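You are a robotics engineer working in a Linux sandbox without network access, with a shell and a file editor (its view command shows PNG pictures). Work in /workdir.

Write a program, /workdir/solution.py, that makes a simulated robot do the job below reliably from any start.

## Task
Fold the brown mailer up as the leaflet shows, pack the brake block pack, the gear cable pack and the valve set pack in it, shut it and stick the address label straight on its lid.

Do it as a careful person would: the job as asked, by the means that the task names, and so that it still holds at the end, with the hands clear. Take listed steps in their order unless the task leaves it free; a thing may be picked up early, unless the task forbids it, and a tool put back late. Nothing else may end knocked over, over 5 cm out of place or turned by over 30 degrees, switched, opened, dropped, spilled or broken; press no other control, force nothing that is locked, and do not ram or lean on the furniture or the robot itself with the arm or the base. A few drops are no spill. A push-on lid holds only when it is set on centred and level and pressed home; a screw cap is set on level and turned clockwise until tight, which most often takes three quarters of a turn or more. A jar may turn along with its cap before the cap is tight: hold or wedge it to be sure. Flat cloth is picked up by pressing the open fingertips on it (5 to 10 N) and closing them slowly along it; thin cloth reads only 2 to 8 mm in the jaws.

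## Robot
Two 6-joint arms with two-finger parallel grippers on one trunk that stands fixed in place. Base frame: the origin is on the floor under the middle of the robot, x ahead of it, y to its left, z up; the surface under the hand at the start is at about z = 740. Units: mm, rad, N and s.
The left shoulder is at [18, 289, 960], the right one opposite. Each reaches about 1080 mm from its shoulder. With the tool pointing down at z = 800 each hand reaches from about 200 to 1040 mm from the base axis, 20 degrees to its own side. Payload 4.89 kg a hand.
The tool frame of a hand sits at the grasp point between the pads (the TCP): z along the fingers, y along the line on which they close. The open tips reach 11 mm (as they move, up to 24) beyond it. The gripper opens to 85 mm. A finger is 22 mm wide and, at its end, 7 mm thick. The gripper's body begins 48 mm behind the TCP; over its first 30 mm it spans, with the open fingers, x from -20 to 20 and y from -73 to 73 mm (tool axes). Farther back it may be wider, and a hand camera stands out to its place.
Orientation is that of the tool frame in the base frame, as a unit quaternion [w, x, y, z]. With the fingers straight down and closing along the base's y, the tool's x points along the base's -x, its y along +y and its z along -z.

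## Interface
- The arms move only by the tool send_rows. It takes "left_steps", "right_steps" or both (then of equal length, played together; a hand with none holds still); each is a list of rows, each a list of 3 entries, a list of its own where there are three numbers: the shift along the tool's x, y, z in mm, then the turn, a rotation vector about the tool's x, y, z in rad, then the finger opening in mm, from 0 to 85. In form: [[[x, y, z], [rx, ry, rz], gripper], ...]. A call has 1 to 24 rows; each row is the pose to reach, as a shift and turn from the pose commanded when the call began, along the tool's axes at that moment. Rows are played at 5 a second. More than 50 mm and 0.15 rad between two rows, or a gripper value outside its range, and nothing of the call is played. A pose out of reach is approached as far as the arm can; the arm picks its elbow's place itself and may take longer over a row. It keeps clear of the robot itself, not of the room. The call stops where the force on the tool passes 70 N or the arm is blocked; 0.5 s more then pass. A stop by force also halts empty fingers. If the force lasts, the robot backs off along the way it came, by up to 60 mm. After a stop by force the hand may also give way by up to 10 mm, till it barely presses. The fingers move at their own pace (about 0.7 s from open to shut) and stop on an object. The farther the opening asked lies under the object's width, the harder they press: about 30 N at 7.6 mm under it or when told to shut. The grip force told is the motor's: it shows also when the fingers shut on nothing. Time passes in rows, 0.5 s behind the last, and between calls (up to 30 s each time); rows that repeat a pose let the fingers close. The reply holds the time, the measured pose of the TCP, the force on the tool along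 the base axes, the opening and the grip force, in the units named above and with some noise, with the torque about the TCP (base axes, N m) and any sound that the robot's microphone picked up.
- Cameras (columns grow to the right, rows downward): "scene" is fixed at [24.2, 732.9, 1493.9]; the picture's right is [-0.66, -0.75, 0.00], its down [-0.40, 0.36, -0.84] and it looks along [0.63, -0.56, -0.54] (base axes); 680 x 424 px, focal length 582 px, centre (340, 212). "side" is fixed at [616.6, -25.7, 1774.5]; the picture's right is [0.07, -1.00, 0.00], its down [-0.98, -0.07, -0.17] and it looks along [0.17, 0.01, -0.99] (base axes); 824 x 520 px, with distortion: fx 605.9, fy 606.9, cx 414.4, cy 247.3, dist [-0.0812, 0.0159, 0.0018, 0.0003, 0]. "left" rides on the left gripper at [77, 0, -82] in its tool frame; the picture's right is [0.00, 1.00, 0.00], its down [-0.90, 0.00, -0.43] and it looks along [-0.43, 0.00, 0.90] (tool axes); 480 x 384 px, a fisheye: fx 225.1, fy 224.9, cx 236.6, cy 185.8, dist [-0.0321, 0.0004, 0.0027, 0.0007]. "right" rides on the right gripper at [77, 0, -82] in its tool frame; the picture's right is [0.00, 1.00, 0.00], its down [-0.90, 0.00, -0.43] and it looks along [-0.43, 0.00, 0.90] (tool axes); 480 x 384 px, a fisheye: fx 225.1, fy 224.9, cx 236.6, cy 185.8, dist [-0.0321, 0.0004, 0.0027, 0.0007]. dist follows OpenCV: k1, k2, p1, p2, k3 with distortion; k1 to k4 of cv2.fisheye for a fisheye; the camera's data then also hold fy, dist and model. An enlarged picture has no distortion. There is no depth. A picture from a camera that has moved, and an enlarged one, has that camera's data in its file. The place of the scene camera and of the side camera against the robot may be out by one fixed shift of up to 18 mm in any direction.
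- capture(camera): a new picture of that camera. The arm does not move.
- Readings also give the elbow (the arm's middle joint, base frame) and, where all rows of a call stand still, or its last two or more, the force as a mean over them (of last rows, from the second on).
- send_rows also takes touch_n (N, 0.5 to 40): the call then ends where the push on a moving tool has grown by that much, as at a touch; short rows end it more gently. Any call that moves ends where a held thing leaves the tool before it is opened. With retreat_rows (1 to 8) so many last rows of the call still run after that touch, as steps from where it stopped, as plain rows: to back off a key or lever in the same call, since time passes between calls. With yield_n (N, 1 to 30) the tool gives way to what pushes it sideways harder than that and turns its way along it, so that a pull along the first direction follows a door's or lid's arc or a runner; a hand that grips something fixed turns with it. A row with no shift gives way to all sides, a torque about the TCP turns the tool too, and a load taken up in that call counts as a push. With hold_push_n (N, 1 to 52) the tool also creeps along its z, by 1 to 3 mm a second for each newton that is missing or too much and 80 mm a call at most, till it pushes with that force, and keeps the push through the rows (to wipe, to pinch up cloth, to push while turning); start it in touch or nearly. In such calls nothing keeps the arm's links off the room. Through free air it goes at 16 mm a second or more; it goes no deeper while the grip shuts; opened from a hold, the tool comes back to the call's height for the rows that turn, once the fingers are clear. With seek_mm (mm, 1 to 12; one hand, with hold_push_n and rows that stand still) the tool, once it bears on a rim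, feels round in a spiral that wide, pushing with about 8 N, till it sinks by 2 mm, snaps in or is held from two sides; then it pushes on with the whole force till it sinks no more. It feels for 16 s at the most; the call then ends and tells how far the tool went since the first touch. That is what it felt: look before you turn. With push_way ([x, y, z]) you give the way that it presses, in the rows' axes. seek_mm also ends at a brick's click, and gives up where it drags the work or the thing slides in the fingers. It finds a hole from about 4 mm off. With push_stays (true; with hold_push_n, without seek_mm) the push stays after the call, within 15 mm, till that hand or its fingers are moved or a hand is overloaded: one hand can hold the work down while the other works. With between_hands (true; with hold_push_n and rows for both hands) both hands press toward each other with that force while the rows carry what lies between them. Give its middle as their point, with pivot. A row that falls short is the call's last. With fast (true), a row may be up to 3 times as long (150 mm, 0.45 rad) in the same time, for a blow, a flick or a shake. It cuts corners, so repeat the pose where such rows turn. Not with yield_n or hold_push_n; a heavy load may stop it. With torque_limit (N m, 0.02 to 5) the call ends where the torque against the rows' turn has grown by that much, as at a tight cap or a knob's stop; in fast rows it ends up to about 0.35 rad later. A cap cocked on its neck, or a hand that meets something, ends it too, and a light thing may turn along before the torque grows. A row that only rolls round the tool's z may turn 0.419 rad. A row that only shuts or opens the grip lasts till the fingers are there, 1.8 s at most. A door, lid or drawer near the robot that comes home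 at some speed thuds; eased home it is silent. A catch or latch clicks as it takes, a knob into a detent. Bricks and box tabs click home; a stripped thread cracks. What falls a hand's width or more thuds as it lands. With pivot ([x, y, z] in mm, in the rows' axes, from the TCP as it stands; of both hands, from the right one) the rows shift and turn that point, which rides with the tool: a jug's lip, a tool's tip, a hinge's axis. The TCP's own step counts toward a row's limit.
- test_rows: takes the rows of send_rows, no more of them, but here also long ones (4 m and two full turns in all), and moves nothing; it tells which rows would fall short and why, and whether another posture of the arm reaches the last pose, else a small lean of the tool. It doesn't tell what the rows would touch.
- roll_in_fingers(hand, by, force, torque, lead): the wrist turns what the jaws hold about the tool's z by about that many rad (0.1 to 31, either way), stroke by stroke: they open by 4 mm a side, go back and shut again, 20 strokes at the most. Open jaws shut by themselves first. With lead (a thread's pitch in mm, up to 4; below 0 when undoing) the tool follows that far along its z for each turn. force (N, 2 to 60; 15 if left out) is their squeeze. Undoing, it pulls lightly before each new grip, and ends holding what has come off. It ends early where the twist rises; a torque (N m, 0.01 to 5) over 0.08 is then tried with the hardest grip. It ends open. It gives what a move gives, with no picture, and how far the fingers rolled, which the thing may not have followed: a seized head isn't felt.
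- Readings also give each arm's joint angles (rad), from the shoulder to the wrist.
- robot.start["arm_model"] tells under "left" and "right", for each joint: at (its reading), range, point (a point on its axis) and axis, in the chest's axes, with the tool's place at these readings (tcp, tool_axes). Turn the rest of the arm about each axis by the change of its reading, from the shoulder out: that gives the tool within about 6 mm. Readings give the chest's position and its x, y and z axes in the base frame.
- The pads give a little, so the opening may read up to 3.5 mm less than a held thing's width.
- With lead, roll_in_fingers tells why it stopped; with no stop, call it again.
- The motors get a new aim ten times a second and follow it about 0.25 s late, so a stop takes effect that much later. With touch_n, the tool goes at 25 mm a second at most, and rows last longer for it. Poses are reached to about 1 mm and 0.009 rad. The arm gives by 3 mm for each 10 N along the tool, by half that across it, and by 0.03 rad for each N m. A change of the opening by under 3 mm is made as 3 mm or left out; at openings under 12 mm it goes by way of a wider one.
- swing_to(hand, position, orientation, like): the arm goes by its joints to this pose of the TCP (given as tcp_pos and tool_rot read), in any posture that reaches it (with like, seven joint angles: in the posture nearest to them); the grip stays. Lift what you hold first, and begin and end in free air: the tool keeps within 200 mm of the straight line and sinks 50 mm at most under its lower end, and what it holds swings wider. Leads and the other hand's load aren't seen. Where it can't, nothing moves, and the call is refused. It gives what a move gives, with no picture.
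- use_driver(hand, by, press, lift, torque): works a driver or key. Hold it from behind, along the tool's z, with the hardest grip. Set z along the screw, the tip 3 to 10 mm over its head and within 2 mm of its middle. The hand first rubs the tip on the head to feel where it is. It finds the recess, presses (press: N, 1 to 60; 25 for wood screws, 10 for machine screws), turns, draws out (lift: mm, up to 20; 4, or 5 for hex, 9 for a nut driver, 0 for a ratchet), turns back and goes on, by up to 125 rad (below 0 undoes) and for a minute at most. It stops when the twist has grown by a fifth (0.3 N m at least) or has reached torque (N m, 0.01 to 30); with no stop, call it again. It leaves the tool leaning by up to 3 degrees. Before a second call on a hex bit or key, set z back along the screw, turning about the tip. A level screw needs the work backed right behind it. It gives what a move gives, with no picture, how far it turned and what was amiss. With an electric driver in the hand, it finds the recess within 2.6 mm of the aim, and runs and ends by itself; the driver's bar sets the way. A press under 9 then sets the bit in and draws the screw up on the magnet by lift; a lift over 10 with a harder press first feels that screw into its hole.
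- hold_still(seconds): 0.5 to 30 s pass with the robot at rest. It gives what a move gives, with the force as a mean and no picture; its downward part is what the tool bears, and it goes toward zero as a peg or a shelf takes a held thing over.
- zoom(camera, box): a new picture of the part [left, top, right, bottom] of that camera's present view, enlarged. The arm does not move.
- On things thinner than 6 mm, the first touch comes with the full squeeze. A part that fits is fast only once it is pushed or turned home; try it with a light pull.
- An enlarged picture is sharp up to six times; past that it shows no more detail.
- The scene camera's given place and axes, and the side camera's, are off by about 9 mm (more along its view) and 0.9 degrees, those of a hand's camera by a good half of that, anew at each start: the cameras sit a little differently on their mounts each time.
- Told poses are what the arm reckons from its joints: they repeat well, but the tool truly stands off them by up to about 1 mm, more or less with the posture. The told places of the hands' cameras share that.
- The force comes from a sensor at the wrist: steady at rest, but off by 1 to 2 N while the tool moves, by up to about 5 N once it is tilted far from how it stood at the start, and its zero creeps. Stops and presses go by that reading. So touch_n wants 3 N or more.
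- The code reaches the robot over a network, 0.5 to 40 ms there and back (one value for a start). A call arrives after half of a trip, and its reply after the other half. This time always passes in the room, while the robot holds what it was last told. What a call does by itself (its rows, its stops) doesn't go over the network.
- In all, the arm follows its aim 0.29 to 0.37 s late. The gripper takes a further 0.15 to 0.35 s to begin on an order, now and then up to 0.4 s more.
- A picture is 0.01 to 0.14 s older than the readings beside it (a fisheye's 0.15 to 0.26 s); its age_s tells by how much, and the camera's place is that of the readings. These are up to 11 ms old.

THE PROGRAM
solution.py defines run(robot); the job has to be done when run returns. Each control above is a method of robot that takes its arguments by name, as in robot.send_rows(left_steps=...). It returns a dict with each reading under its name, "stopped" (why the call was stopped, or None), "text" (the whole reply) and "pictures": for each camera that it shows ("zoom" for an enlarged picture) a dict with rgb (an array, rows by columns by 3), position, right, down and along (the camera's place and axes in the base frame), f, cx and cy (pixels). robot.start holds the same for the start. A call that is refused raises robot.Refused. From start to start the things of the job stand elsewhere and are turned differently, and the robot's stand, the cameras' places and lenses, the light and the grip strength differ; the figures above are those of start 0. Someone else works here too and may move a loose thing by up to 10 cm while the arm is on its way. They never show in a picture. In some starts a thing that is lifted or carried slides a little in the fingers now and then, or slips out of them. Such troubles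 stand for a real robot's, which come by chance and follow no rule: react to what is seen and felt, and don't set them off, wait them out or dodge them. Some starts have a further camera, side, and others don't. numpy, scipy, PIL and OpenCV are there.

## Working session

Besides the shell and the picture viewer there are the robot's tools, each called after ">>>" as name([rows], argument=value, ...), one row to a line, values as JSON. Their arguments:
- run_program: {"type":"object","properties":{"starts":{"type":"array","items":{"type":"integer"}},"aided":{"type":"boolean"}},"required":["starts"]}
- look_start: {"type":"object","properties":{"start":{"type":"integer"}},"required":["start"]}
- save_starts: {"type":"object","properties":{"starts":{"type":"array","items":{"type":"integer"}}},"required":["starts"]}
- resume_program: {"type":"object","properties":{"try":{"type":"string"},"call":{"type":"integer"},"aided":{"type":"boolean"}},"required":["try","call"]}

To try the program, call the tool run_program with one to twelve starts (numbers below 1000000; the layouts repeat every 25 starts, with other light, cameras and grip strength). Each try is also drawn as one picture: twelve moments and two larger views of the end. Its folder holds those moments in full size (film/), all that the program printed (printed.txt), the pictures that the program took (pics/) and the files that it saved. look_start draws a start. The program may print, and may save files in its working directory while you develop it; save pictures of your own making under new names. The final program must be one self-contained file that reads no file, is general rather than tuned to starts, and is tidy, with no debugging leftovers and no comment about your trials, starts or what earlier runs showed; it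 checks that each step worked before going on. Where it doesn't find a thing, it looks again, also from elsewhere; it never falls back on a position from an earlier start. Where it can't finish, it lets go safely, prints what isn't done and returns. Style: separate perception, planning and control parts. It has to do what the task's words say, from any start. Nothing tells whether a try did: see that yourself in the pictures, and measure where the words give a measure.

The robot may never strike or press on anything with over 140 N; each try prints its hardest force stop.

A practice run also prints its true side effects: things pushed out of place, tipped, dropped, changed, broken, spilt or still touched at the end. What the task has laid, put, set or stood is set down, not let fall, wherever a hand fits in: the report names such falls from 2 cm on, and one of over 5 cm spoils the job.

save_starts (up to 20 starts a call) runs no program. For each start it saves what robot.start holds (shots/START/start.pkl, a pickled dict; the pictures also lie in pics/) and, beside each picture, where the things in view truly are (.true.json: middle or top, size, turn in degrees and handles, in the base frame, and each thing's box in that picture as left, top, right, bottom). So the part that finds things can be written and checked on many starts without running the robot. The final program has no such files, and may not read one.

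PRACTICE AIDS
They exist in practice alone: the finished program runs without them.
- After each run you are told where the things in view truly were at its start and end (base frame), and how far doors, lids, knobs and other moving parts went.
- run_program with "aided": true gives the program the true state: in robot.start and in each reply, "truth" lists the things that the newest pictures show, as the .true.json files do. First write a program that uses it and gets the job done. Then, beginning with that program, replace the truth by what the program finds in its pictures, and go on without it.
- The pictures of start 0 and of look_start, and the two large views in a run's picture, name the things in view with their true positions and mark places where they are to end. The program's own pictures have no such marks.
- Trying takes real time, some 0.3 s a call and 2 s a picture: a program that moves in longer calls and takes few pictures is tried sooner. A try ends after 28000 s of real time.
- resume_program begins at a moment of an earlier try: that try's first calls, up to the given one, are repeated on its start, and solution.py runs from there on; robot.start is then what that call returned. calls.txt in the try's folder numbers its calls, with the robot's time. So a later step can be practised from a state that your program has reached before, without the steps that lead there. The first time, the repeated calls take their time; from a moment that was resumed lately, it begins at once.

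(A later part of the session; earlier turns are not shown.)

```bash
cd /workdir; cat dev/st.py
```

```text
"""aided prototype of the stages"""
from xp import *
from model import lean
import model
TIP=np.array([(a*x,b*y,z) for x,y,z in((11,4,0),(7.5,11,-6.5),(7.5,13,-12)) for a in(1,-1) for b in(1,-1)],float)
DOWN=np.array([0,0,-1.])
def finger(p,d,z,x,w=0):
    """closed fingertip that touches the plane through p with normal -d (mailer frame)"""
    R=axes(z,x); d=unit(d); h=((TIP@R.T)@d).max()
    return pose(np.array(p,float)-d*h-R[:,2]*tip_len(w),R)
def up(T,z): return shift(z=z)@T
def sc(a): return np.sin(rad(a)),np.cos(rad(a))
def span(a,b,step=5): return np.linspace(a,b,int(abs(a-b)/step)+2)
def tipm(g,h,M): return apply(inv(M)@g.meas(h),(0,0,tip_len(g.grip[h])))
def rise(g,z=900,hs=H):
    g.move(**{h:[up(g.cmd[h],max(0,z-g.cmd[h][2,3]))] for h in hs})
def rep(g,tag,M): print(*[f'{h[0]}F{np.round(F(g,h,M)).astype(int).tolist()}'.replace(' ','') for h in H],end=' ')
def look(g,tag,M,cam='scene',p=(0,0,40),half=200): return state(g,tag,cam,apply(M,p),half)
def lowest(p,z,x,d):
    """closed fingertip with its lowest corner on the side d at p"""
    R=axes(z,x); c=TIP[:4]@R.T; k=np.argmax(c@(DOWN+0.01*np.asarray(d,float)))
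    return pose(np.array(p,float)-c[k]-R[:,2]*24,R)
SHORT=lambda n:''.join(w[0] for w in n.split()) if ' ' in n else n
def truth(g,tag=None):
    """true frame and angles from the last reply"""
    t=g.truth['brown mailer']; M=pose([*t['centre'][:2],740],rot([0,0,1],t['yaw']))
    A={x['name'][13:]:x['now'] for x in g.r.get('truth',[]) if 'now' in x}
    if tag is not None: print(tag,t['centre'],t['yaw'],t['tilt'],' '.join(f'{SHORT(k)}={v:.0f}' for k,v in sorted(A.items()) if abs(v)>1.5))
    return M
def settle(g):
    for h in H: g.sync(h)
def find_edge(g,y=-330):
    P=lambda x,z:pose((x,y,740+z+24),axes(DOWN,(-1,0,0)))
    g.move(right=[(P(520,80),0),P(520,-12)]); g.move(right=[P(720,-12)],touch_n=4,mm=10)
    x=g.meas('right')[0,3]+11; g.move(right=[P(x-30,-12),P(x-30,100)]); print('edge',x); return x
def drag(g,G):
    for i in range(5):
        M=truth(g,'drag'); d,a=gap(M,G)
        if d<4 and a<0.02: break
        def P(s,t): return pose(apply(blend(M,G,t),(s*150,20,3+24)),axes(DOWN,(-1,0,0)))
        g.move(left=[(up(P(-1,0),60),0),up(P(-1,0),2)],right=[(up(P(1,0),60),0),up(P(1,0),2)])
        S=[0,0]+list(np.linspace(0,1.2,6))
        g.move(left=[up(P(-1,t),-4) for t in S],right=[up(P(1,t),-4) for t in S],mm=12); rise(g,830)
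    return M
def dwell(g,t=3): g.note(g.robot.hold_still(seconds=t))
def ramp(a,hinge,length,t,extra=0,over=10):
    """fingertip, leaning t towards the front, under a panel that points to the front from hinge and is raised by a"""
    z=lean(t,-90); R=axes(z,(0,-1,0)); s,c=sc(a); n=np.array([0,s,c]); u=np.array([0,-c,s]); hinge=np.array(hinge,float)
    if a<90-t: return pose(hinge+length*u-1.5*n+over*z+11*R[:,0]-24*z,R)
    return finger(hinge+(length-over)*u+(extra-1.5)*n,n,z,(0,-1,0))
def kink(a): return ramp(a,(38,54,1.5),167,min(45,82-a),over=14)
def front(a,extra=0): return ramp(a,(38,-54,1.5),58.8,np.interp(a,[45,120],[45,15]),extra)
WALL_HOLD=finger((10,88,3),DOWN,lean(20,180),(-1,0,0))
def hold(g,L,n=20,w=0,h='left',above=70):
    g.move(**{h:[(up(L,above),w),up(L,16)]}); g.sync(h); g.move(**{h:[up(L,1)]},mm=5); bear(g,h,n,k=2.5)
def kink_back(g,M):
    settle(g)
    S=pose(-22*M[:3,1])@M@kink(-3)
    hold(g,M@WALL_HOLD)
    g.move(right=[(up(S,130),0),up(S,60)]); g.move(right=[S,M@kink(-3)],mm=15)
    g.move(right=[M@kink(a) for a in span(-3,62,4)],mm=15); dwell(g); rep(g,'kink',M); truth(g,'kink')
    g.move(right=[M@kink(a) for a in span(62,14,6)]+[pose(-30*M[:3,1])@M@kink(14)],mm=20); truth(g,'rest')
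    g.move(left=[up(g.cmd['left'],60)]); return truth(g,'free')
def front_wall(g,M):
    settle(g)
    hold(g,M@finger((-15,25,3),DOWN,lean(40,180),(-1,0,0))); M=truth(g,'held')
    S=pose(-22*M[:3,1])@M@front(-8)
    g.move(right=[S,M@front(-8)],mm=15)
    g.move(right=[M@front(a) for a in span(-8,155)]+[M@front(155,4.5)],mm=8); dwell(g); truth(g,155)
    g.move(right=[M@front(a) for a in span(155,75,10)]); rise(g)
    return truth(g,'front')
def behind(a,r,X,bend=0,z=lean(20,0),extra=0):
    """right fingertip behind the back wall and lid; the lid leads the wall by bend"""
    s,c=sc(a); p=np.array([X,54+min(r,58.8)*c,1.5+min(r,58.8)*s])
    if r>58.8: s,c=sc(a+bend); p+=(r-58.8)*np.array([0,c,s])
    n=np.array([0,-s,c])
    return finger(p+n*(extra-1.5),n,z,(1,0,0))
def wing(a,bend=10):
    """right finger against the far edge of the right wing"""
    if a+bend>=90: return behind(a,133,97,bend)
    s,c=sc(a); p=np.array([97,54+58.8*c,1.5+58.8*s]); s,c=sc(a+bend); p+=92*np.array([0,c,s])
    return finger(p+(0,1.5*s,-18),(0,-1,0),lean(20,0),(1,0,0))
BASE_HOLD=finger((10,-7,3),DOWN,lean(40,180),(0,-1,0))
SIDE_HOLD=model.tp((-172,9,3),lean(25,180),(-1,0,0),(11,0,tip_len(56)))
def slide(k):
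    """from the wing (0) down to the back wall (1)"""
    a=124+14*k; return behind(a,133-85*k,97-60*min(1,k*1.5),10*(1-k),lean(20+15*k,55*k))
def squash(a,extra=0): return behind(a,48,37,z=lean(35,55),extra=extra)
LID_HINGE=(-25,54+58.8*sc(155)[1],1.5+58.8*sc(155)[0])
def recline(a): return ramp(a,LID_HINGE,157.5,min(45,85-a),over=14)
def back_wall(g,M):
    settle(g)
    L=M@BASE_HOLD; hold(g,L,21,above=110); M=truth(g,'held')
    S=pose(15*M[:3,1])@M@wing(20,0)
    g.move(right=[up(S,130),S]); g.move(right=[M@wing(a,min(10,a-20)) for a in span(20,82,4)],mm=14); dwell(g); rep(g,82,M); truth(g,82)
    g.move(right=[M@wing(a,0) for a in span(85,33,6)],mm=20); M=truth(g,'rest')
    g.move(left=[up(L,110)]); hold(g,M@SIDE_HOLD,20,56,above=110)
    g.move(right=[M@wing(a,min(10,a-33)) for a in span(33,124,4)],mm=14); rep(g,124,M); truth(g,124)
    g.move(right=[M@slide(k) for k in np.linspace(0,1,14)],mm=10); rep(g,'slid',M); M=truth(g,'slid')
    g.move(right=[M@squash(a) for a in span(138,155,3)]+[M@squash(155,4.5)]); dwell(g); rep(g,155,M); truth(g,155)
    S=pose(-25*M[:3,1])@M@recline(20); L=g.cmd['left']
    g.move(left=[up(L,40),(M@shift(-30,-130,60)@inv(M)@L,0),M@shift(x=-120)@inv(M)@S,S]); truth(g,'let go')
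    g.move(left=[M@recline(a) for a in span(20,76,4)],mm=15); dwell(g); rep(g,'reclined',M); truth(g,'reclined')
    g.move(left=[M@recline(a) for a in span(76,38,6)]+[pose(-40*M[:3,1])@M@recline(38)],mm=20); truth(g,'left off')
# ---- ears and sides; written for the right side, mirrored for the left
def mirror(T,s):
    if s>0: return T
    S=np.diag([-1.,1,1,1]); return S@T@np.diag([1.,-1,1,1])
def hands(s): return ('right','left') if s>0 else ('left','right')
def release(k):
    a=155-65*min(k,1); return shift(y=45*max(0,k-1),x=70*max(0,k-1))@behind(a,48-20*min(k,1),37,z=lean(35,55))
def release_back(g,M):
    g.move(left=[up(g.cmd['left'],40)]); hold(g,M@SIDE_HOLD,20,56,above=110)
    g.move(right=[M@release(k) for k in np.linspace(0,2,16)],mm=15); truth(g,'released')
    g.move(right=[up(pose(120*M[:3,0])@g.cmd['right'],60)],left=[up(g.cmd['left'],110)]); return truth(g,'back')
from model import against
def cam(r): return np.array([sc(r)[1],sc(r)[0],0])
UP={'front wall':88,'back wall':88,'lid':-22}
IN_HOLD=against({},'base',(-38,0),1,lean(11,205),cam(-122))
def ear(a,f,r=35,z=22):
    """f=1 back ear, -1 front ear"""
    n='right back ear' if f>0 else 'right front ear'
    t=lean(np.interp(a,[20,80],[45,40]),np.interp(a,[-35,20,80,150],[30,5,-10,-55])) if f>0 else lean(np.interp(a,[60,150],[24,38]),np.interp(a,[110,150],[0,12]))
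    return against({**UP,n:a},n,(90+r,f*(54+z)),-1,t,cam(np.interp(a,[0,80],[-125,-100]) if f>0 else -100))
def ears(g,M,s,top=149):
    w,o=hands(s); settle(g)
    hold(g,M@mirror(IN_HOLD,s),20,h=o,above=130); M=truth(g,'held')
    P=lambda T:M@mirror(T,s)
    for f in(1,-1):
        S=shift(x=35,y=8*f)@ear(-35,f)
        g.move(**{w:[(up(P(shift(x=50)@S),90),0),P(S)]})
        g.move(**{w:[P(ear(a,f)) for a in span(-35,top,8)]},mm=14); dwell(g); rep(g,top,M); truth(g,top)
        g.move(**{w:[P(ear(a,f)) for a in span(top,70,12)]+[P(shift(x=60,z=70)@ear(70,f))]},mm=25); truth(g,'rest')
    g.move(**{o:[up(g.cmd[o],130)]}); return truth(g,'ears')
def lift(a):
    az=np.interp(a,[15,65],[-90,-60])
    return against({'right outer wall':a},'right outer wall',(142,-55.5),-1,lean(58,az),cam(-90),off=(-11,0,-12))
def heave(a):
    w=np.interp(a,[55,85],[0,44]); z=lean(np.interp(a,[35,90],[58,25]),0)
    return against({'right outer wall':a},'right inner wall',(np.interp(a,[15,50],[208,193]),0),-1,z,cam(-90),w,INNER),w
INNER=1 if axes(DOWN,cam(-90))[0,1]<0 else -1
def chain(b): return {'right outer wall':90,'right wall top':min(b,90),'right inner wall':max(b-90,0)}
def roll(b):
    """pose and opening"""
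    z=lean(np.interp(b,[0,60,110,150,175],[25,15,8,0,-5]),0); w=44; r=36
    for i in range(4):
        T=against(chain(b),'right inner wall',(159.1+r,0),-1,z,cam(-90),w,INNER)
        if b<85: break
        w+=95.2-min(apply(T,(0,-INNER*w/2,tip_len(w)-d))[0] for d in(0,40))
    return T,w
def upright(g,M,s=1):
    w,o=hands(s); P=lambda T:M@mirror(T,s)
    B=lambda a:against({'back wall':a},'back wall',(84,88),-1,lean(55,20),cam(-140))
    g.move(**{w:[(up(P(shift(x=70,y=10)@B(74)),70),0),P(shift(x=40)@B(74)),P(B(74))]}); g.move(**{w:[P(B(94))]},mm=5); truth(g,'back')
    g.move(**{w:[P(B(80)),P(shift(x=60)@B(80))]},mm=20)
    B=lambda a:against({'front wall':a},'front wall',(70,-100),-1,lean(30,-50),cam(-100))
    g.move(**{w:[P(shift(x=90,z=30)@B(72)),P(B(72))]}); g.move(**{w:[P(B(94))]},mm=5); truth(g,'front')
    g.move(**{w:[P(B(70)),P(shift(x=50,z=30)@B(70))]},mm=20); truth(g,'upright')
def side(g,M,s,held=False):
    w,o=hands(s); settle(g)
    hold(g,M@mirror(IN_HOLD,s),28,h=o,above=130); M=truth(g,'held')
    P=lambda T:M@mirror(T,s)
    if s>0: upright(g,M,s)
    S=shift(y=-25)@lift(-8)
    g.move(**{w:[(up(P(shift(x=40)@S),130),0),P(S)]})
    g.move(**{w:[P(lift(a)) for a in span(-8,66,4)]},mm=12); dwell(g,2); rep(g,0,M); truth(g,66)
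    g.move(**{w:[P(lift(a)) for a in span(66,16,6)]+[P(shift(y=-35)@lift(16))]},mm=20); M=truth(g,'rest')
    S=shift(x=30)@heave(15)[0]
    g.move(**{w:[P(shift(y=-110,z=25)@S),P(S)]})
    g.move(**{w:[(P(heave(a)[0]),heave(a)[1]) for a in span(15,90,4)]},mm=12); rep(g,0,M); M=truth(g,'up')
    g.move(**{w:[(P(roll(b)[0]),44) for b in span(0,80,5)]},mm=8); rep(g,0,M); truth(g,80)
    g.move(**{w:[P(foot(*p)) for p in ((52,55,6),(53,20,0),(56,11,-5),(66,11,-5))]},mm=6)
    g.move(**{w:[P(foot(*p)) for p in ((72,13,-5),(92,22,-5),(93,23,-5))]},mm=2); rep(g,0,M); truth(g,'out')
    g.move(**{w:[P(foot(*p)) for p in ((94,18,-5),(95,9,-5))]},mm=2); rep(g,0,M); truth(g,'down')
    g.move(**{w:[P(foot(72,12,-5)),P(foot(72,75,0)),(P(model.tp((88,0,72),DOWN,cam(-90))),0)]}); M=truth(g,'open')
    g.move(**{w:[P(model.tp((87.5,0,z),DOWN,cam(-90))) for z in(64,55,55)]},mm=3); rep(g,0,M); truth(g,'top')
    g.move(**{w:[up(g.cmd[w],40)]}); truth(g,'free')
def foot(x,z,t): return model.tp((x,0,z),lean(t,0),cam(-90),(0,INNER*22,tip_len(44)))
STANDBY=model.tp((190,-30,150),lean(10,0),cam(-100))
def standby(g,M,hs=H): g.move(**{h:[(M@mirror(STANDBY,1 if h=='right' else -1),0)] for h in hs})
def fine(g,*N): A=g.angles(); print('   ',*[f'{SHORT(n)}={A[n]}' for n in N],g.truth['brown mailer']['centre'],g.r['right_grip_width'],g.r['right_finger_force'])
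# ---- packs
BOX={'front wall':90,'back wall':90,'lid':-21,**{f'{s} {n}':90 for s in('left','right') for n in('front ear','back ear','outer wall','wall top','inner wall')}}
PACKS={'gear cable pack':((75,52,16),-44,-12),'valve set pack':((60,36,17),51,12),'brake block pack':((78,42,18),7.5,0)}
DEEP=8.5
def stow(n,pitch=0):
    """tool pose (mailer frame) that sets the pack down"""
    (l,w,h),X,t=PACKS[n]
    R=rot((0,1,0),-t)@axes(lean(pitch,-90),(0,-1,0)); z=4+h-DEEP+w/2*abs(sc(t)[0]) if t else 21.5
    return pose(np.array([X-(h-DEEP)*sc(t)[0],6,z])-R[:,2]*tip_len(w),R)
def slide_back(g,M,G):
    settle(g); T=model.tp((90,0,42),DOWN,cam(-90))
    g.move(right=[(M@up(T,70),40),M@T]); g.move(right=[(None,0)]); print(g.r['right_grip_width'])
    g.move(right=[G@T],mm=15); g.move(right=[(None,40)]); g.sync('right'); g.move(right=[G@up(T,110)]); return truth(g,'slid')
def pack(g,M,n):
    (l,w,h),X,tilt=PACKS[n]; g.zoom_at('side',(800,-300,750),200); t=g.truth[n]; c=cam(t['yaw']); c=-c if c[0]>0 else c
    G=model.tp((*t['centre'][:2],740+h-DEEP),DOWN,c,(0,0,tip_len(w)))
    g.move(right=[up(g.cmd['right'],1010-g.cmd['right'][2,3]),(up(G,235),w+22),up(G,30)]); g.move(right=[G],mm=15); g.move(right=[(None,w-7)])
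    P=M@stow(n); B=M@shift(x=-np.sign(tilt)*12,z=55)@stow(n)
    g.move(right=[up(G,235),up(B,180),B],carrying=True); g.move(right=[P],mm=10,carrying=True); g.move(right=[(None,w+5)]); g.sync('right')
    g.move(right=[B,up(B,80)],mm=25); t=g.truth[n]; print(n,apply(inv(truth(g,'')),t['centre']),t['yaw'])
# ---- lid
def on_lid(A,X,Y,t=0,name='lid',camx=-1):
    """jaws across the lid or the tuck, coming over the tuck's edge"""
    return model.frames(A)[name]@model.tp((X,Y,1.5),(sc(t)[0],-sc(t)[1],0),(camx,0,0))
A0={**BOX,'lid':0}
def top_grip(lid=0): return on_lid({**BOX,'lid':lid},10,209,12)
WALL_GRIP=model.tp((90,-13,40),lean(30,-90),cam(-90))
def right_lid(g,M,far=25):
    settle(g); W=M@WALL_GRIP; C=M@shift(y=28)@top_grip()
    g.move(right=[(up(W,90),40),W],left=[(up(g.cmd['left'],C[2,3]+90-g.cmd['left'][2,3]),85),up(C,90)]); g.move(right=[(None,0)],left=[C],mm=20)
    g.move(left=[(M@top_grip(),4)],mm=5); g.move(left=[(None,0)]); rep(g,0,M); truth(g,'pinched')
    g.move(left=[M@top_grip(a) for a in span(0,far,4)]); dwell(g); rep(g,0,M); truth(g,far)
    g.move(left=[M@top_grip(a) for a in span(far,0,4)]); rep(g,0,M); truth(g,0)
    g.move(right=[(None,40)]); g.sync('right'); g.move(right=[up(W,70),(M@model.tp((200,-30,130),lean(30,0),cam(-80)),0)]); return truth(g,'free')
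def flap(a,extra=0):
    z=lean(np.interp(a,[90,160],[40,56]),np.interp(a,[-5,90,160],[20,-30,-72]))
    return against({**A0,'right lid wing':a},'right lid wing',(82.2+37,170),-1,z,cam(np.interp(a,[0,160],[-70,-10])),extra=extra)
def lid_wing(g,M,s,top=160):
    w,o=hands(s); P=lambda T:M@mirror(T,s); S=shift(y=12)@flap(-10)
    g.move(**{w:[(P(shift(x=70)@S),0),P(S)]})
    for a,b in((-10,45),(45,90),(90,130),(130,top)):
        g.move(**{w:[P(flap(x)) for x in span(a,b,8)]},mm=12); rep(g,0,M); truth(g,b)
    dwell(g); rep(g,0,M); truth(g,'dwell')
    g.move(**{w:[P(flap(x)) for x in span(top,75,12)]+[P(shift(x=70)@flap(75))]},mm=25); truth(g,'rest')
def shut(lid,tuck): return {**BOX,'lid':lid,'tuck flap':tuck,'left lid wing':90,'right lid wing':90}
RIM_HOLD=model.tp((-95,-5,62),lean(23,180),(-1,0,0),(-3,0,tip_len(60)))
def tuck_grip(lid,tuck,t=0): return on_lid(shut(lid,tuck),0,242,t,'tuck flap',1)
def corner(lid,tuck,t,slack=0,d=31,X=0):
    """open jaws astride the corner of lid and tuck: pose and opening"""
    A=shut(lid,tuck); F=model.frames(A); R=axes(lean(t,-90),(1,0,0)); y=R[:,1]*np.sign(R[1,1])
    p=apply(F['tuck flap'],(X,217.5+d,0)); n=F['lid'][:3,2]; q=apply(F['lid'],(X,217.5,0))
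    w=float(np.clip((q-p)@n/(y@n)+slack,0,85))
    return pose(p+y*w/2-R[:,2]*tip_len(w),R),w
def tuck_on(g,M):
    hold(g,M@RIM_HOLD,22,60,above=40); rep(g,0,M); truth(g,'rim')
    g.move(right=[(None,14)]); g.sync('right'); g.move(right=[M@tuck_grip(0,0)],mm=15); g.move(right=[(None,0)])
def along(K,n=5): return [s for a,b in zip(K,K[1:]) for s in np.linspace(a,b,n)]
def tuck(g,M):
    g.move(right=[M@tuck_grip(*s) for s in along(((0,0),(-6,91)),16)]); dwell(g); rep(g,0,M); truth(g,'twisted')
    for a,b in(((-6,91),(25,52)),((25,52),(46,39))):
        g.move(right=[M@tuck_grip(*s) for s in np.linspace(a,b,7)]); rep(g,0,M); truth(g,b)
    dwell(g); g.move(right=[M@tuck_grip(*s) for s in np.linspace((46,39),(20,46),8)]); rep(g,0,M); truth(g,'eased')
    g.move(right=[(None,40)]); g.sync('right'); T=g.cmd['right']; g.move(right=[T@shift(z=-50)]); truth(g,'let go')
    g.move(right=[up(T@shift(z=-50),60),(up(M@corner(*CLOSE[0])[0],40),36)])
CLOSE=((20,46,0,12),(40,55,0,10),(48,80,5,6),(50,117,18,0),(62,117,25,0),(70,113,25,0))
def close(g,M):
    for a,b in zip(CLOSE,CLOSE[1:]):
        g.move(right=[(M@corner(*s)[0],corner(*s)[1]) for s in np.linspace(a,b,7)],mm=8); rep(g,0,M); truth(g,b)
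def push(lid,w,extra=0,t=25,d=40):
    """rear fingertip on the lid"""
    R=axes(lean(t,-90),(1,0,0)); y=R[:,1]*np.sign(R[1,1]); p=apply(model.frames(shut(lid,90))['lid'],(0,217.5-d,extra))
    return pose(p-y*w/2-R[:,2]*tip_len(w),R),w
# ---- label; its frame has y towards the printed top, the free end at y=-38
def nip(y=-26,t=62,z=0): return model.tp((0,y,z),lean(t,-90),(-1,0,0))
SPOT=pose((18,0,60.4),rot((1,0,0),1.3))
def lay(a): return SPOT@nip(38-64.5*sc(a)[1],62,64.5*sc(a)[0])
def thumb(y,z=0,x=0): return SPOT@model.tp((x,y,z),lean(15,0),(0,-1,0))
```

```bash
cd /workdir; cat dev/kin.py dev/model.py dev/xp.py dev/topview.py
```

```text
from base import *
import pickle
class Arm:
    def __init__(s,start,h):
        m=start['arm_model'][h]; k=[0,1,3,4,5,6]
        C=pose(start['chest position'],np.array(start['chest axes']).T)
        s.at=np.array(m['at'])[k]; s.range=np.array(m['range'])[k]
        s.pt=apply(C,np.array(m['point'])[k]); s.ax=np.array([unit(C[:3,:3]@np.array(m['axis'][i])) for i in k])
        A=np.array(m['tool_axes'])
        s.T0=C@pose(m['tcp'],axes(A[2],A[0]))
        s.K=[np.array([[0,-a[2],a[1]],[a[2],0,-a[0]],[-a[1],a[0],0]]) for a in s.ax]
    def chain(s,q):
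        T=np.eye(4); out=[]
        for i in range(6):
            d=q[i]-s.at[i]; K=s.K[i]; R=np.eye(3)+np.sin(d)*K+(1-np.cos(d))*K@K
            T=T@pose(s.pt[i]-R@s.pt[i],R); out.append(T)
        return out
    def fk(s,q): return s.chain(q)[-1]@s.T0
    def points(s,q):
        c=s.chain(q); return np.array([apply(c[i],s.pt[i]) for i in range(6)])
    def ik(s,T,q):
        q=np.array(q,float)
        for it in range(60):
            c=s.chain(q); F=c[-1]@s.T0
            e=np.r_[(T[:3,3]-F[:3,3])/300,Rot.from_matrix(T[:3,:3]@F[:3,:3].T).as_rotvec()]
            if np.abs(e).max()<2e-4: return q,True
            J=np.zeros((6,6))
            for i in range(6):
                a=c[i][:3,:3]@s.ax[i]; J[:3,i]=np.cross(a,F[:3,3]-apply(c[i],s.pt[i]))/300; J[3:,i]=a
            d=J.T@np.linalg.solve(J@J.T+1e-4*np.eye(6),e); q+=d*min(1,0.3/np.abs(d).max())
        return q,False
    def margin(s,q): return np.minimum(q-s.range[:,0],s.range[:,1]-q)
def joints(r,h): return np.array(r[h+'_joint angles'])[[0,1,3,4,5,6]]
if __name__=='__main__':
    st=pickle.load(open('/workdir/shots/0/start.pkl','rb'))
    np.set_printoptions(precision=3)
    a=Arm(st,'right'); print(a.fk([-0.145, 0.628, 1.941, 3.143, 0.96, -3.061]))
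    a=Arm(st,'left'); print(a.fk([0.421, 1.002, 1.018, 2.019, 1.567, 0.421]))
    a=Arm(st,'right')
    for x in ([0,0,1],[1,0,0],[-1,0,0],[0,0,-1]):
        T=pose([700,-30,1150],axes([0,1,0],x)); q=a.at
        for t in np.linspace(0,1,20): q,ok=a.ik(blend(a.T0,T,t),q)
        print(x,q,ok,a.margin(q).min())
"""Offline geometry: blank, hands, arms; clearances and drawing."""
from base import *
from kin import *
import cv2
from scipy.spatial import cKDTree, ConvexHull
def mir(P): return [(-x,y) for x,y in P][::-1]
PAN={}
def add(n,par,pt,ax,poly): PAN[n]=(par,pt,ax,np.array(poly,float))
add('base',None,None,None,[(-93.4,-54),(93.4,-54),(93.4,54),(-93.4,54)])
add('front wall','base',(0,-54),(-1,0,0),[(-91,-113),(91,-113),(91,-54),(-91,-54)])
add('back wall','base',(0,54),(1,0,0),[(-91,54),(91,54),(91,112.8),(-91,112.8)])
add('lid','back wall',(0,112.8),(1,0,0),[(-83,112.8),(83,112.8),(83,218),(-83,218)])
add('tuck flap','lid',(0,217.5),(1,0,0),[(-77.8,217.5),(77.8,217.5),(77.8,250),(72,264),(58,270.3),(-58,270.3),(-72,264),(-77.8,250)])
for n,s in(('right',1),('left',-1)):
    f=(lambda P:P) if s>0 else mir
    ax=(0,-s,0)
    EAR=[(90,57.5),(140,57.5),(140,95.5),(116,109),(90,111.5)]
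    add(n+' back ear','back wall',(90*s,0),ax,f(EAR))
    add(n+' front ear','front wall',(90*s,0),ax,f([(x,-y) for x,y in EAR][::-1]))
    add(n+' outer wall','base',(93.4*s,0),ax,f([(93.4,-55.5),(152.3,-55.5),(152.3,55.5),(93.4,55.5)]))
    add(n+' wall top',n+' outer wall',(152.3*s,0),ax,f([(152.3,-51.5),(159.1,-51.5),(159.1,51.5),(152.3,51.5)]))
    add(n+' inner wall',n+' wall top',(159.1*s,0),ax,f([(159.1,-51.5),(216.8,-48.3),(216.8,48.3),(159.1,51.5)]))
    add(n+' lid wing','lid',(82.2*s,0),ax,f([(82.2,115),(97,118.5),(109,127),(120,140),(132.3,161),(132.3,194),(82.2,211)]))
def frames(A):
    F={'base':np.eye(4)}
    for n,(par,pt,ax,_) in PAN.items():
        if par: F[n]=F[par]@turn(ax,A.get(n,0),(pt[0],pt[1],1.5))
    return F
def prism(poly,z0,z1): return np.vstack([np.c_[poly,np.full(len(poly),z)] for z in(z0,z1)])
def box(x,y,z): return np.array([[a,b,c] for a in x for b in y for c in z],float)
def cyl(a,b,r,n=14):
    a=np.array(a,float);b=np.array(b,float);R=axes(b-a,[0.31,0.53,0.79]);t=np.linspace(0,2*np.pi,n,endpoint=False)
    c=r*np.c_[np.cos(t),np.sin(t),0*t]@R.T; return np.vstack([a+c,b+c])
def ex(poly,hx): return np.array([[x,y,z] for y,z in poly for x in(-hx,hx)],float)
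def hand_parts(w):
    L=tip_len(w); h=w/2; P=[]
    ky=np.interp(w,[0,40,85],[57,62,66]); kz=np.interp(w,[0,40,85],[-64,-75,-90])
    for s in(1,-1):
        m=np.array([1,s,1])
        P.append(('pad',box((-11,11),(h,h+7),(L-37.5,L))*m))
        P.append(('finger',ex([(h+6,L-6.5),(h+11,L-6.5),(h+13,L-12),(h+13,L-42),(h+6,L-42)],7.5)*m))
        P.append(('knuckle',ex([(h,L-37.5),(h+13,L-37.5),(h+32,L-44),(h+33,L-52),(h,L-52)],14)*m))
        P.append(('knuckle',ex([(h+20,L-48),(h+33,L-48),(ky+7,kz+2),(ky+2,kz-8),(ky-8,kz-4)],14)*m))
        P.append(('knuckle',ex([(h+1,L-45),(h+14,L-45),(20,-85),(6,-80)],19)*m))
        P.append(('knuckle',ex([(ky,kz+6),(ky,kz-7),(30,-92),(30,-78)],6)*m))
    P.append(('palm',ex([(-15,-48),(15,-48),(30,-60),(43,-85),(38,-102),(-38,-102),(-43,-85),(-30,-60)],20)))
    P.append(('body',cyl((0,0,-102),(0,0,-200),39)))
    P.append(('box',box((-54,-30),(-18,18),(-125,-84))))
    P.append(('cam',ex([(0,0)],0)[:0].tolist() or np.array([[x,y,z] for x,z in((68,-96),(90,-85),(101,-108),(78,-120)) for y in(-20,20)],float)))
    P.append(('cam',cyl((38,0,-126),(75,0,-110),7,6)))
    return P
def sample(V,d):
    h=ConvexHull(V); out=[]
    for t in h.simplices:
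        a,b,c=V[t]; n=int(max(np.linalg.norm(a-b),np.linalg.norm(a-c),np.linalg.norm(b-c))/d)+1
        i,j=np.mgrid[0:n+1,0:n+1]; k=i+j<=n; out.append(a+np.outer(i[k]/n,b-a)+np.outer(j[k]/n,c-a))
    P=np.vstack(out); _,u=np.unique(np.round(P/(d*.7)),axis=0,return_index=True)
    return np.vstack([P[u],V])
_c={}
def cloud(w):
    w=round(w/2)*2
    if w not in _c:
        P=[(n,sample(V,{'pad':2,'finger':2.5,'body':7}.get(n,4))) for n,V in hand_parts(w)]
        _c[w]=(np.vstack([p for _,p in P]),np.concatenate([[n]*len(p) for n,p in P]))
    return _c[w]
def arm_segs(arm,q):
    p=arm.points(q); c=arm.chain(q); T=arm.fk(q); a=c[2][:3,:3]@arm.ax[2]
    s=np.sign((p[4]-p[3])@a); a=a*s
    u=unit(p[5]-p[4])
    return [(p[1],p[2]+a*130,60),(p[2]+a*150,p[2]-a*25,62),(p[2],p[3],46),(p[3]-a*35,p[4]+a*10,46),
            (p[4]-u*25,p[5]+u*10,46),(p[5]-T[:3,2]*25,apply(T,(0,0,-200)),46)]
def table_gap(arm,q,edge=580):
    S=segpts(arm_segs(arm,q)); return float((np.hypot(np.maximum(edge-S[:,0],0),np.maximum(S[:,2]-740,0))-S[:,3]).min())
def pdist(P,poly):
    """signed distance of points to a 3 mm prism"""
    a=poly; b=np.roll(poly,-1,0); e=b-a; Q=P[:,None,:2]-a
    t=np.clip((Q*e).sum(2)/(e*e).sum(1),0,1); d=np.linalg.norm(Q-t[...,None]*e,axis=2).min(1)
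    ins=(e[:,0]*Q[...,1]-e[:,1]*Q[...,0]>=0).all(1); d=np.where(ins,-d,d); dz=np.abs(P[:,2]-1.5)-1.5
    return np.where((d<0)&(dz<0),np.maximum(d,dz),np.hypot(np.maximum(d,0),np.maximum(dz,0)))
def clear(T,w,A,lim=6,skip=()):
    """hand pose in the mailer frame against the panels and the table"""
    P,N=cloud(w); P=apply(T,P); out={}
    for n,Fm in frames(A).items():
        Q=apply(inv(Fm),P); poly=PAN[n][3]
        k=(np.abs(Q[:,2]-1.5)<lim+1.5)&(Q[:,:2]>poly.min(0)-lim).all(1)&(Q[:,:2]<poly.max(0)+lim).all(1)
        if k.any():
            d=pdist(Q[k],poly)
            for part in set(N[k][d<lim]):
                if (part,n) not in skip: out[str(part)+'/'+n]=round(float(d[N[k]==part].min()),1)
    for part in set(N[P[:,2]<lim]):
        if part not in('pad','finger'): out[str(part)+'/table']=round(float(P[N==part,2].min()),1)
    return out
def hands_gap(Ta,wa,Tb,wb):
    return float(cKDTree(apply(Ta,cloud(wa)[0])).query(apply(Tb,cloud(wb)[0][::2]))[0].min())
def segpts(S):
    return np.vstack([np.c_[np.linspace(a,b,12),np.full(12,r)] for a,b,r in S])
def arms_gap(arms,qs,ws):
    S=[segpts(arm_segs(a,q)) for a,q in zip(arms,qs)]; Ts=[a.fk(q) for a,q in zip(arms,qs)]
    d=(np.linalg.norm(S[0][:,None,:3]-S[1][None,:,:3],axis=2)-S[0][:,3:]-S[1][:,3]).min()
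    for i in(0,1): d=min(d,(cKDTree(apply(Ts[i],cloud(ws[i])[0][::3])).query(S[1-i][:,:3])[0]-S[1-i][:,3]).min())
    return float(min(d,hands_gap(Ts[0],ws[0],Ts[1],ws[1])))
def solve(arm,T,q=None):
    q=arm.at if q is None else q; A=arm.fk(q); d,a=gap(A,T); ok=True
    for t in np.linspace(0,1,int(max(d/80,a/.3))+2)[1:]: q,ok=arm.ik(blend(A,T,t),q)
    return q,ok
def draw(A,hands=(),az=20,el=30,scale=1.3,size=(520,440),ctr=(0,20,80),extra=()):
    obj=[(apply(Fm,prism(PAN[n][3],0,3)),(110,160,205)) for n,Fm in frames(A).items()]
    for i,(T,w) in enumerate(hands): obj+=[(apply(T,V),((190,130,110),(110,120,200))[i%2]) for n,V in hand_parts(w)]
    obj+=list(extra)
    f=np.array([-np.sin(rad(az))*np.cos(rad(el)),np.cos(rad(az))*np.cos(rad(el)),-np.sin(rad(el))]); r=unit(np.cross(f,[0,0,1])); d=np.cross(f,r)
    W,Hh=size; im=np.full((Hh,W,3),255,np.uint8); zb=np.full((Hh,W),1e9); yy,xx=np.mgrid[0:Hh,0:W]
    for V,col in obj:
        Q=(V-ctr)@np.c_[r,d,f]*scale+[W/2,Hh/2,0]; h=ConvexHull(Q)
        for t,e in zip(h.simplices,h.equations):
            if e[2]>-1e-3: continue
            m=np.zeros((Hh,W),np.uint8); cv2.fillConvexPoly(m,np.round(Q[t,:2]).astype(np.int32),1); k=np.nonzero(m)
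            z=-(e[3]+e[0]*k[1]+e[1]*k[0])/e[2]; z=np.clip(z,Q[t,2].min(),Q[t,2].max()); u=z<zb[k]; k=(k[0][u],k[1][u]); zb[k]=z[u]
            im[k]=np.array(col)*(0.55+0.45*abs(e[:3]@unit([.35,.6,.7])))
    return im
def sheet(ims,name,cols=3):
    ims=list(ims)
    while len(ims)%cols: ims.append(255+0*ims[0])
    cv2.imwrite('/workdir/pics/'+name+'.png',np.vstack([np.hstack(ims[i:i+cols]) for i in range(0,len(ims),cols)]))
_st=pickle.load(open('/workdir/shots/0/start.pkl','rb')); ARMS=[Arm(_st,h) for h in H]
def check(M,steps,lim=5,name=None,az=30,el=25,q0=None,every=1,pick=None,scale=1.1):
    """steps: (tag,L,wl,R,wr,angles), poses in the mailer frame"""
    q=q0 or [None,None]; ims=[]
    for i,(tag,L,wl,R,wr,A) in enumerate(steps):
        o=[]; Ts=(L,R); ws=(wl,wr)
        for k in(0,1):
            if Ts[k] is None: continue
            q[k],ok=solve(ARMS[k],M@Ts[k],q[k]); m=ARMS[k].margin(q[k])
            o.append('LR'[k]+('' if ok else ' NOIK')+' m%.2f(j%d) w%.2f'%(m.min(),m.argmin()+1,q[k][4])+' '+str(clear(Ts[k],ws[k],A,lim)).replace("'",''))
        if L is not None and R is not None: o.append('gap %.0f'%arms_gap(ARMS,q,ws))
        if i%every==0: print(tag,' | '.join(o))
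        if name and (pick is None or i in pick): ims.append(draw(A,[(T,w) for T,w in zip(Ts,ws) if T is not None],az=az,el=el,scale=scale,size=(440,380)))
    if name: sheet(ims,name)
    return q
def tp(p,z,x,off=(0,0,24)):
    R=axes(z,x); return pose(np.array(p,float)-R@np.array(off,float),R)
def lean(t,az):
    """tool z for a hand whose body leans t degrees towards azimuth az (0 = +X, 90 = +Y)"""
    return -np.array([np.sin(rad(t))*np.cos(rad(az)),np.sin(rad(t))*np.sin(rad(az)),np.cos(rad(t))])
def canon(x=720,y=-40): return pose([x,y,740],rot([0,0,1],-90))
def inside(Q,poly):
    e=np.roll(poly,-1,0)-poly; D=Q[:,None,:2]-poly
    return (e[:,0]*D[...,1]-e[:,1]*D[...,0]>=0).all(1)
def against(A,name,p,side,z,x,w=0,finger=0,extra=0,off=(0,0,0)):
    """hand whose fingertip rests on a panel at p (flat blank coordinates); side -1 outer face, +1 inner face"""
    F=frames(A)[name]; R=axes(z,x); face=1.5+1.5*side
    T=pose(apply(F,(*p,face))-R@np.add((0,finger*(w/2+3),tip_len(w)),off),R)
    P,N=cloud(w); k=((N=='pad')|(N=='finger'))&(P[:,1]*finger>=0)
    Q=apply(inv(F)@T,P[k]); Q=Q[inside(Q,PAN[name][3])]
    return pose(F[:3,2]*side*((side*(face-Q[:,2])).max()-extra))@T
def worst(T,w,A,target=(),lim=14):
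    c=clear(T,w,A,lim,[(p,n) for p in('pad','finger') for n in target])
    return min([(v,k) for k,v in c.items()],default=(lim,''))
def reach(k,T,Ms=(canon(620,-20),canon(730,-20))):
    m=9
    for M in Ms:
        q,ok=solve(ARMS[k],M@T); m=min(m,ARMS[k].margin(q).min() if ok else -1,abs(np.sin(q[4]))*2-.3)
    return m
def search(fn,states,k=1,leans=(0,10,20,30,40),azs=range(-180,180,30),rolls=range(-180,180,30),top=6,other=None,lim=14):
    """fn(state,z,x)->(T,w,A,targets); one orientation for all states"""
    out=[]
    for t in leans:
        for az in (azs if t else [0]):
            for r in rolls:
                z=lean(t,az); x=np.array([np.cos(rad(r)),np.sin(rad(r)),0]); b=(lim,'')
                for s in states:
                    T,w,A,tg=fn(s,z,x); c=worst(T,w,A,tg,lim); b=min(b,(c[0],f'{c[1]}@{s}'))
                    if b[0]<0.5: break
                if b[0]>=0.5: out.append((b,t,az,r))
    out.sort(key=lambda o:(-o[0][0],o[1])); n=0
    for b,t,az,r in out:
        z=lean(t,az); x=np.array([np.cos(rad(r)),np.sin(rad(r)),0]); P=[fn(s,z,x) for s in (states[0],states[-1])]
        m=min(reach(k,p[0]) for p in P)
        if m<0.15: continue
        gp=min(hands_gap(p[0],p[1],*other) for p in P) if other else 99
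        if gp<15: continue
        print(f'  lean {t} az {az} cam {r}: {b} reach {m:.2f} gap {gp:.0f}'); n+=1
        if n>=top: break
from base import *
from kin import *
import pickle
def tipT(M,p,z,x,off=(0,0,24)):
    """tool pose with tool point off at p (mailer frame)"""
    R=axes(z,x); return M@pose(np.array(p,float)-R@np.array(off,float),R)
def setup(robot,start=0):
    g=Rig(robot); st=pickle.load(open(f'/workdir/shots/{start}/start.pkl','rb'))
    g.cams=st['pictures']; g.arm={h:Arm(st,h) for h in H}
    return g
def show(g,tag,M,cam='side',p=(0,0,30),half=130):
    r=g.zoom_at(cam,apply(M,p),half)
    A={t['name'].replace('brown mailer ',''):t['now'] for t in r['truth'] if 'now' in t}
    m=[(t['centre'],t['yaw'],t['tilt']) for t in r['truth'] if t['name']=='brown mailer']
    print(tag,m,{k:v for k,v in A.items() if abs(v)>0.5})
def F(g,h,M): return M[:3,:3].T@np.array(g.r.get(h+'_mean force',g.r[h+'_contact_force']))
def press(g,h,n=25,way=(0,0,-1)):
    w=(g.cmd[h][:3,:3].T@np.array(way,float)).tolist()
    r=g.move(**{h:[g.cmd[h]]*4},hold_push_n=n,push_stays=True,push_way=w)
    print('press',h,r[h+'_contact_force'],[l for l in r['text'].split('\n') if not l.startswith(('left_','right_','chest','time')) and 'allow' not in l])
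    return r
def bear(g,h,n,way=(0,0,-1),k=3.3):
    way=np.array(way,float)
    for i in range(4):
        f=-np.array(g.r[h+'_contact_force'])@way
        if i and abs(f-n)<0.12*n: break
        T=pose(way*(n-f)/k)@g.cmd[h]
        g.move(**{h:[T,T]},mm=4)
    print('bear',h,g.r[h+'_contact_force'],i)
def guard(g):
    """check reach, joint limits and arm clearance of every move before it is sent"""
    import model
    mv=g.move
    def move(left=None,right=None,**o):
        P={h:(w if isinstance(w,list) else [w]) for h,w in(('left',left),('right',right)) if w is not None}
        q={h:joints(g.r,h) for h in H}; w=dict(g.grip); cur=dict(g.cmd)
        for i in range(max(map(len,P.values()))):
            nx=dict(cur)
            for h in P:
                x=P[h][min(i,len(P[h])-1)]
                if isinstance(x,tuple): w[h]=x[1]; x=cur[h] if x[0] is None else x[0]
                nx[h]=x
            n=int(max(max(gap(cur[h],nx[h])[0]/40,gap(cur[h],nx[h])[1]/.25) for h in H))+1
            if max(gap(cur[h],nx[h])[0]+50*gap(cur[h],nx[h])[1] for h in H)<1: continue
            for t in np.arange(1,n+1)/n:
                for h in H:
                    q[h],ok=g.arm[h].ik(blend(cur[h],nx[h],t),q[h])
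                    if not ok or g.arm[h].margin(q[h]).min()<0.02: print('UNREACHABLE',h,i,ok,np.round(q[h],2)); raise SystemExit
                    if model.table_gap(g.arm[h],q[h])<8: print('ARM NEAR TABLE',h,i,model.table_gap(g.arm[h],q[h])); raise SystemExit
                if np.linalg.norm(nx['left'][:3,3]-nx['right'][:3,3])<350:
                    d=model.arms_gap([g.arm[h] for h in H],[q[h] for h in H],[w[h] for h in H])
                    if d<3: print('ARMS MEET',i,d); raise SystemExit
            cur=nx
        return mv(left=left,right=right,**o)
    g.move=move
    return g
def state(g,tag='',cam='side',p=None,half=250,quiet=False):
    """true mailer frame and angles (aided)"""
    r=g.zoom_at(cam,(760,-30,760) if p is None else p,half)
    A={t['name'].replace('brown mailer ',''):t['now'] for t in r['truth'] if 'now' in t}
    m=[t for t in r['truth'] if t['name']=='brown mailer']
    if not quiet: print(tag,[(t['centre'],t['yaw'],t['tilt']) for t in m],{k:v for k,v in A.items() if abs(v)>0.5})
    if m: return pose([*m[0]['centre'][:2],740],rot([0,0,1],m[0]['yaw'])),A
    return None,A
from base import *
import pickle,cv2,sys
def project(c,P):
    d=np.asarray(P,float)-np.array(c['position']); X=d@np.array(c['right']);Y=d@np.array(c['down']);Z=d@np.array(c['along'])
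    x,y=X/Z,Y/Z; k=c.get('dist')
    if k is not None and 'fish' in str(c.get('model')):
        r=np.hypot(X,Y); t=np.arctan2(r,Z); s=t*(1+k[0]*t**2+k[1]*t**4+k[2]*t**6+k[3]*t**8)/np.maximum(r,1e-9); x,y=X*s,Y*s
    elif k is not None:
        r2=x*x+y*y; s=1+k[0]*r2+k[1]*r2**2; x,y=x*s+2*k[2]*x*y+k[3]*(r2+2*x*x),y*s+k[2]*(r2+2*y*y)+2*k[3]*x*y
    return np.stack([c['cx']+c['f']*x,c['cy']+c.get('fy',c['f'])*y],-1)
def top(c,x=(520,1200),y=(-700,700),z=740,s=4):
    X,Y=np.meshgrid(np.arange(x[1],x[0],-s),np.arange(y[1],y[0],-s),indexing='ij')
    uv=project(c,np.stack([X,Y,0*X+z],-1)).astype(np.float32)
    return cv2.remap(c['rgb'],uv[...,0],uv[...,1],cv2.INTER_LINEAR)
if __name__=='__main__':
    ims=[]
    for i in range(25):
        st=pickle.load(open(f'/workdir/shots/{i}/start.pkl','rb')); im=top(st['pictures']['side'])[...,::-1].copy()
        cv2.line(im,(0,145),(350,145),(0,0,255),1); cv2.line(im,(175,0),(175,170),(0,0,255),1); cv2.putText(im,str(i),(3,14),0,0.5,(0,255,255),1); ims.append(im)
    cv2.imwrite('/workdir/pics/tops.png',np.vstack([np.hstack(ims[i:i+5]) for i in range(0,25,5)]))
```

```bash
cd /workdir; ls runs/050_start0 runs/041_start0; cat solution.py; for r in 029 031 041 042 044 045 047 049; do echo "== $r"; ls runs/${r}_start0/*.py 2>/dev/null; done
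```

```text
runs/041_start0:
calls.txt
film
film.png
pics
printed.txt
solution.py

runs/050_start0:
calls.txt
film
film.png
pics
printed.txt
solution.py
import sys,os,time
sys.path.insert(0,'/workdir/dev')
from st import *
def run(robot):
    g=guard(setup(robot)); M=model.canon(665,-14); g.grip.update(left=0,right=0)
    def see(tag,cam='scene',half=50):
        g.zoom_at(cam,apply(M@SPOT,(0,0,10)),half); t=g.truth['address label']; print(tag,apply(inv(M),t['centre']),t['yaw'],t['tilt'],t['foot_top_z'],end=' '); rep(g,0,M); print(g.angles().get('lid'))
    g.move(left=[up(M@lay(32),50),up(M@lay(32),10)],carrying=True); see('above')
    g.move(left=[M@lay(32),M@lay(28)],mm=4,carrying=True); see(28)
    g.move(left=[M@lay(a) for a in span(28,8,3)],mm=4,carrying=True); see(8)
    g.move(right=[M@thumb(25,60,40),M@thumb(25,8)]); g.move(right=[M@thumb(25,-2)],mm=4); see('pressed','side')
    g.move(left=[(None,20)]); see('open')
    g.move(left=[M@shift(y=-12)@lay(8)],mm=4); see('out12')
    g.move(left=[M@shift(y=-40)@lay(8)],mm=6); see('out40')
    g.move(left=[M@shift(x=-150,y=-60,z=80)@lay(8)])
    for y in(8,-10,-29):
        g.move(right=[up(g.cmd['right'],14),M@thumb(y,12),M@thumb(y,-2),M@thumb(y,-2)],mm=5); see(y)
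    g.move(right=[M@thumb(0,60,150)]); see('end'); see('end','side')
== 029
runs/029_start0/solution.py
== 031
runs/031_start0/solution.py
== 041
runs/041_start0/solution.py
== 042
runs/042_start0/solution.py
== 044
runs/044_start0/solution.py
== 045
runs/045_start0/solution.py
== 047
runs/047_start0/solution.py
== 049
runs/049_start0/solution.py
```

```bash
cd /workdir; cut -c1-150 runs/050_start0/calls.txt | awk 'NR%6==1' | head -60; tail -3 runs/050_start0/calls.txt | cut -c1-200
```

```text
1 2.7 s send_rows
7 17.3 s send_rows
13 27.6 s send_rows
19 45.7 s send_rows
25 54.6 s send_rows
31 77.0 s send_rows
37 92.0 s send_rows
43 108.6 s send_rows
49 128.2 s hold_still
55 149.8 s send_rows
61 163.4 s send_rows
67 180.1 s send_rows
73 200.4 s hold_still
79 213.1 s send_rows
85 232.3 s send_rows
91 250.7 s send_rows
97 259.4 s send_rows
103 273.5 s send_rows
109 294.2 s send_rows
115 317.6 s send_rows
121 328.2 s send_rows
127 344.3 s hold_still
133 369.2 s send_rows
139 380.8 s send_rows
145 386.6 s send_rows
151 396.4 s send_rows
157 413.5 s send_rows
163 427.6 s send_rows
169 442.0 s send_rows
175 452.4 s send_rows
181 466.4 s send_rows
187 480.7 s send_rows
193 494.3 s zoom
199 511.2 s send_rows
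205 526.8 s send_rows
211 535.0 s send_rows
217 547.4 s send_rows
223 561.6 s send_rows
229 577.2 s send_rows
235 582.4 s send_rows
241 591.2 s send_rows
247 597.0 s send_rows
253 605.4 s capture
259 609.5 s send_rows
265 614.5 s send_rows
271 620.1 s zoom
277 629.0 s send_rows
283 634.1 s send_rows
289 643.4 s zoom
290 646.5 s send_rows
291 646.5 s zoom
292 646.5 s zoom
```

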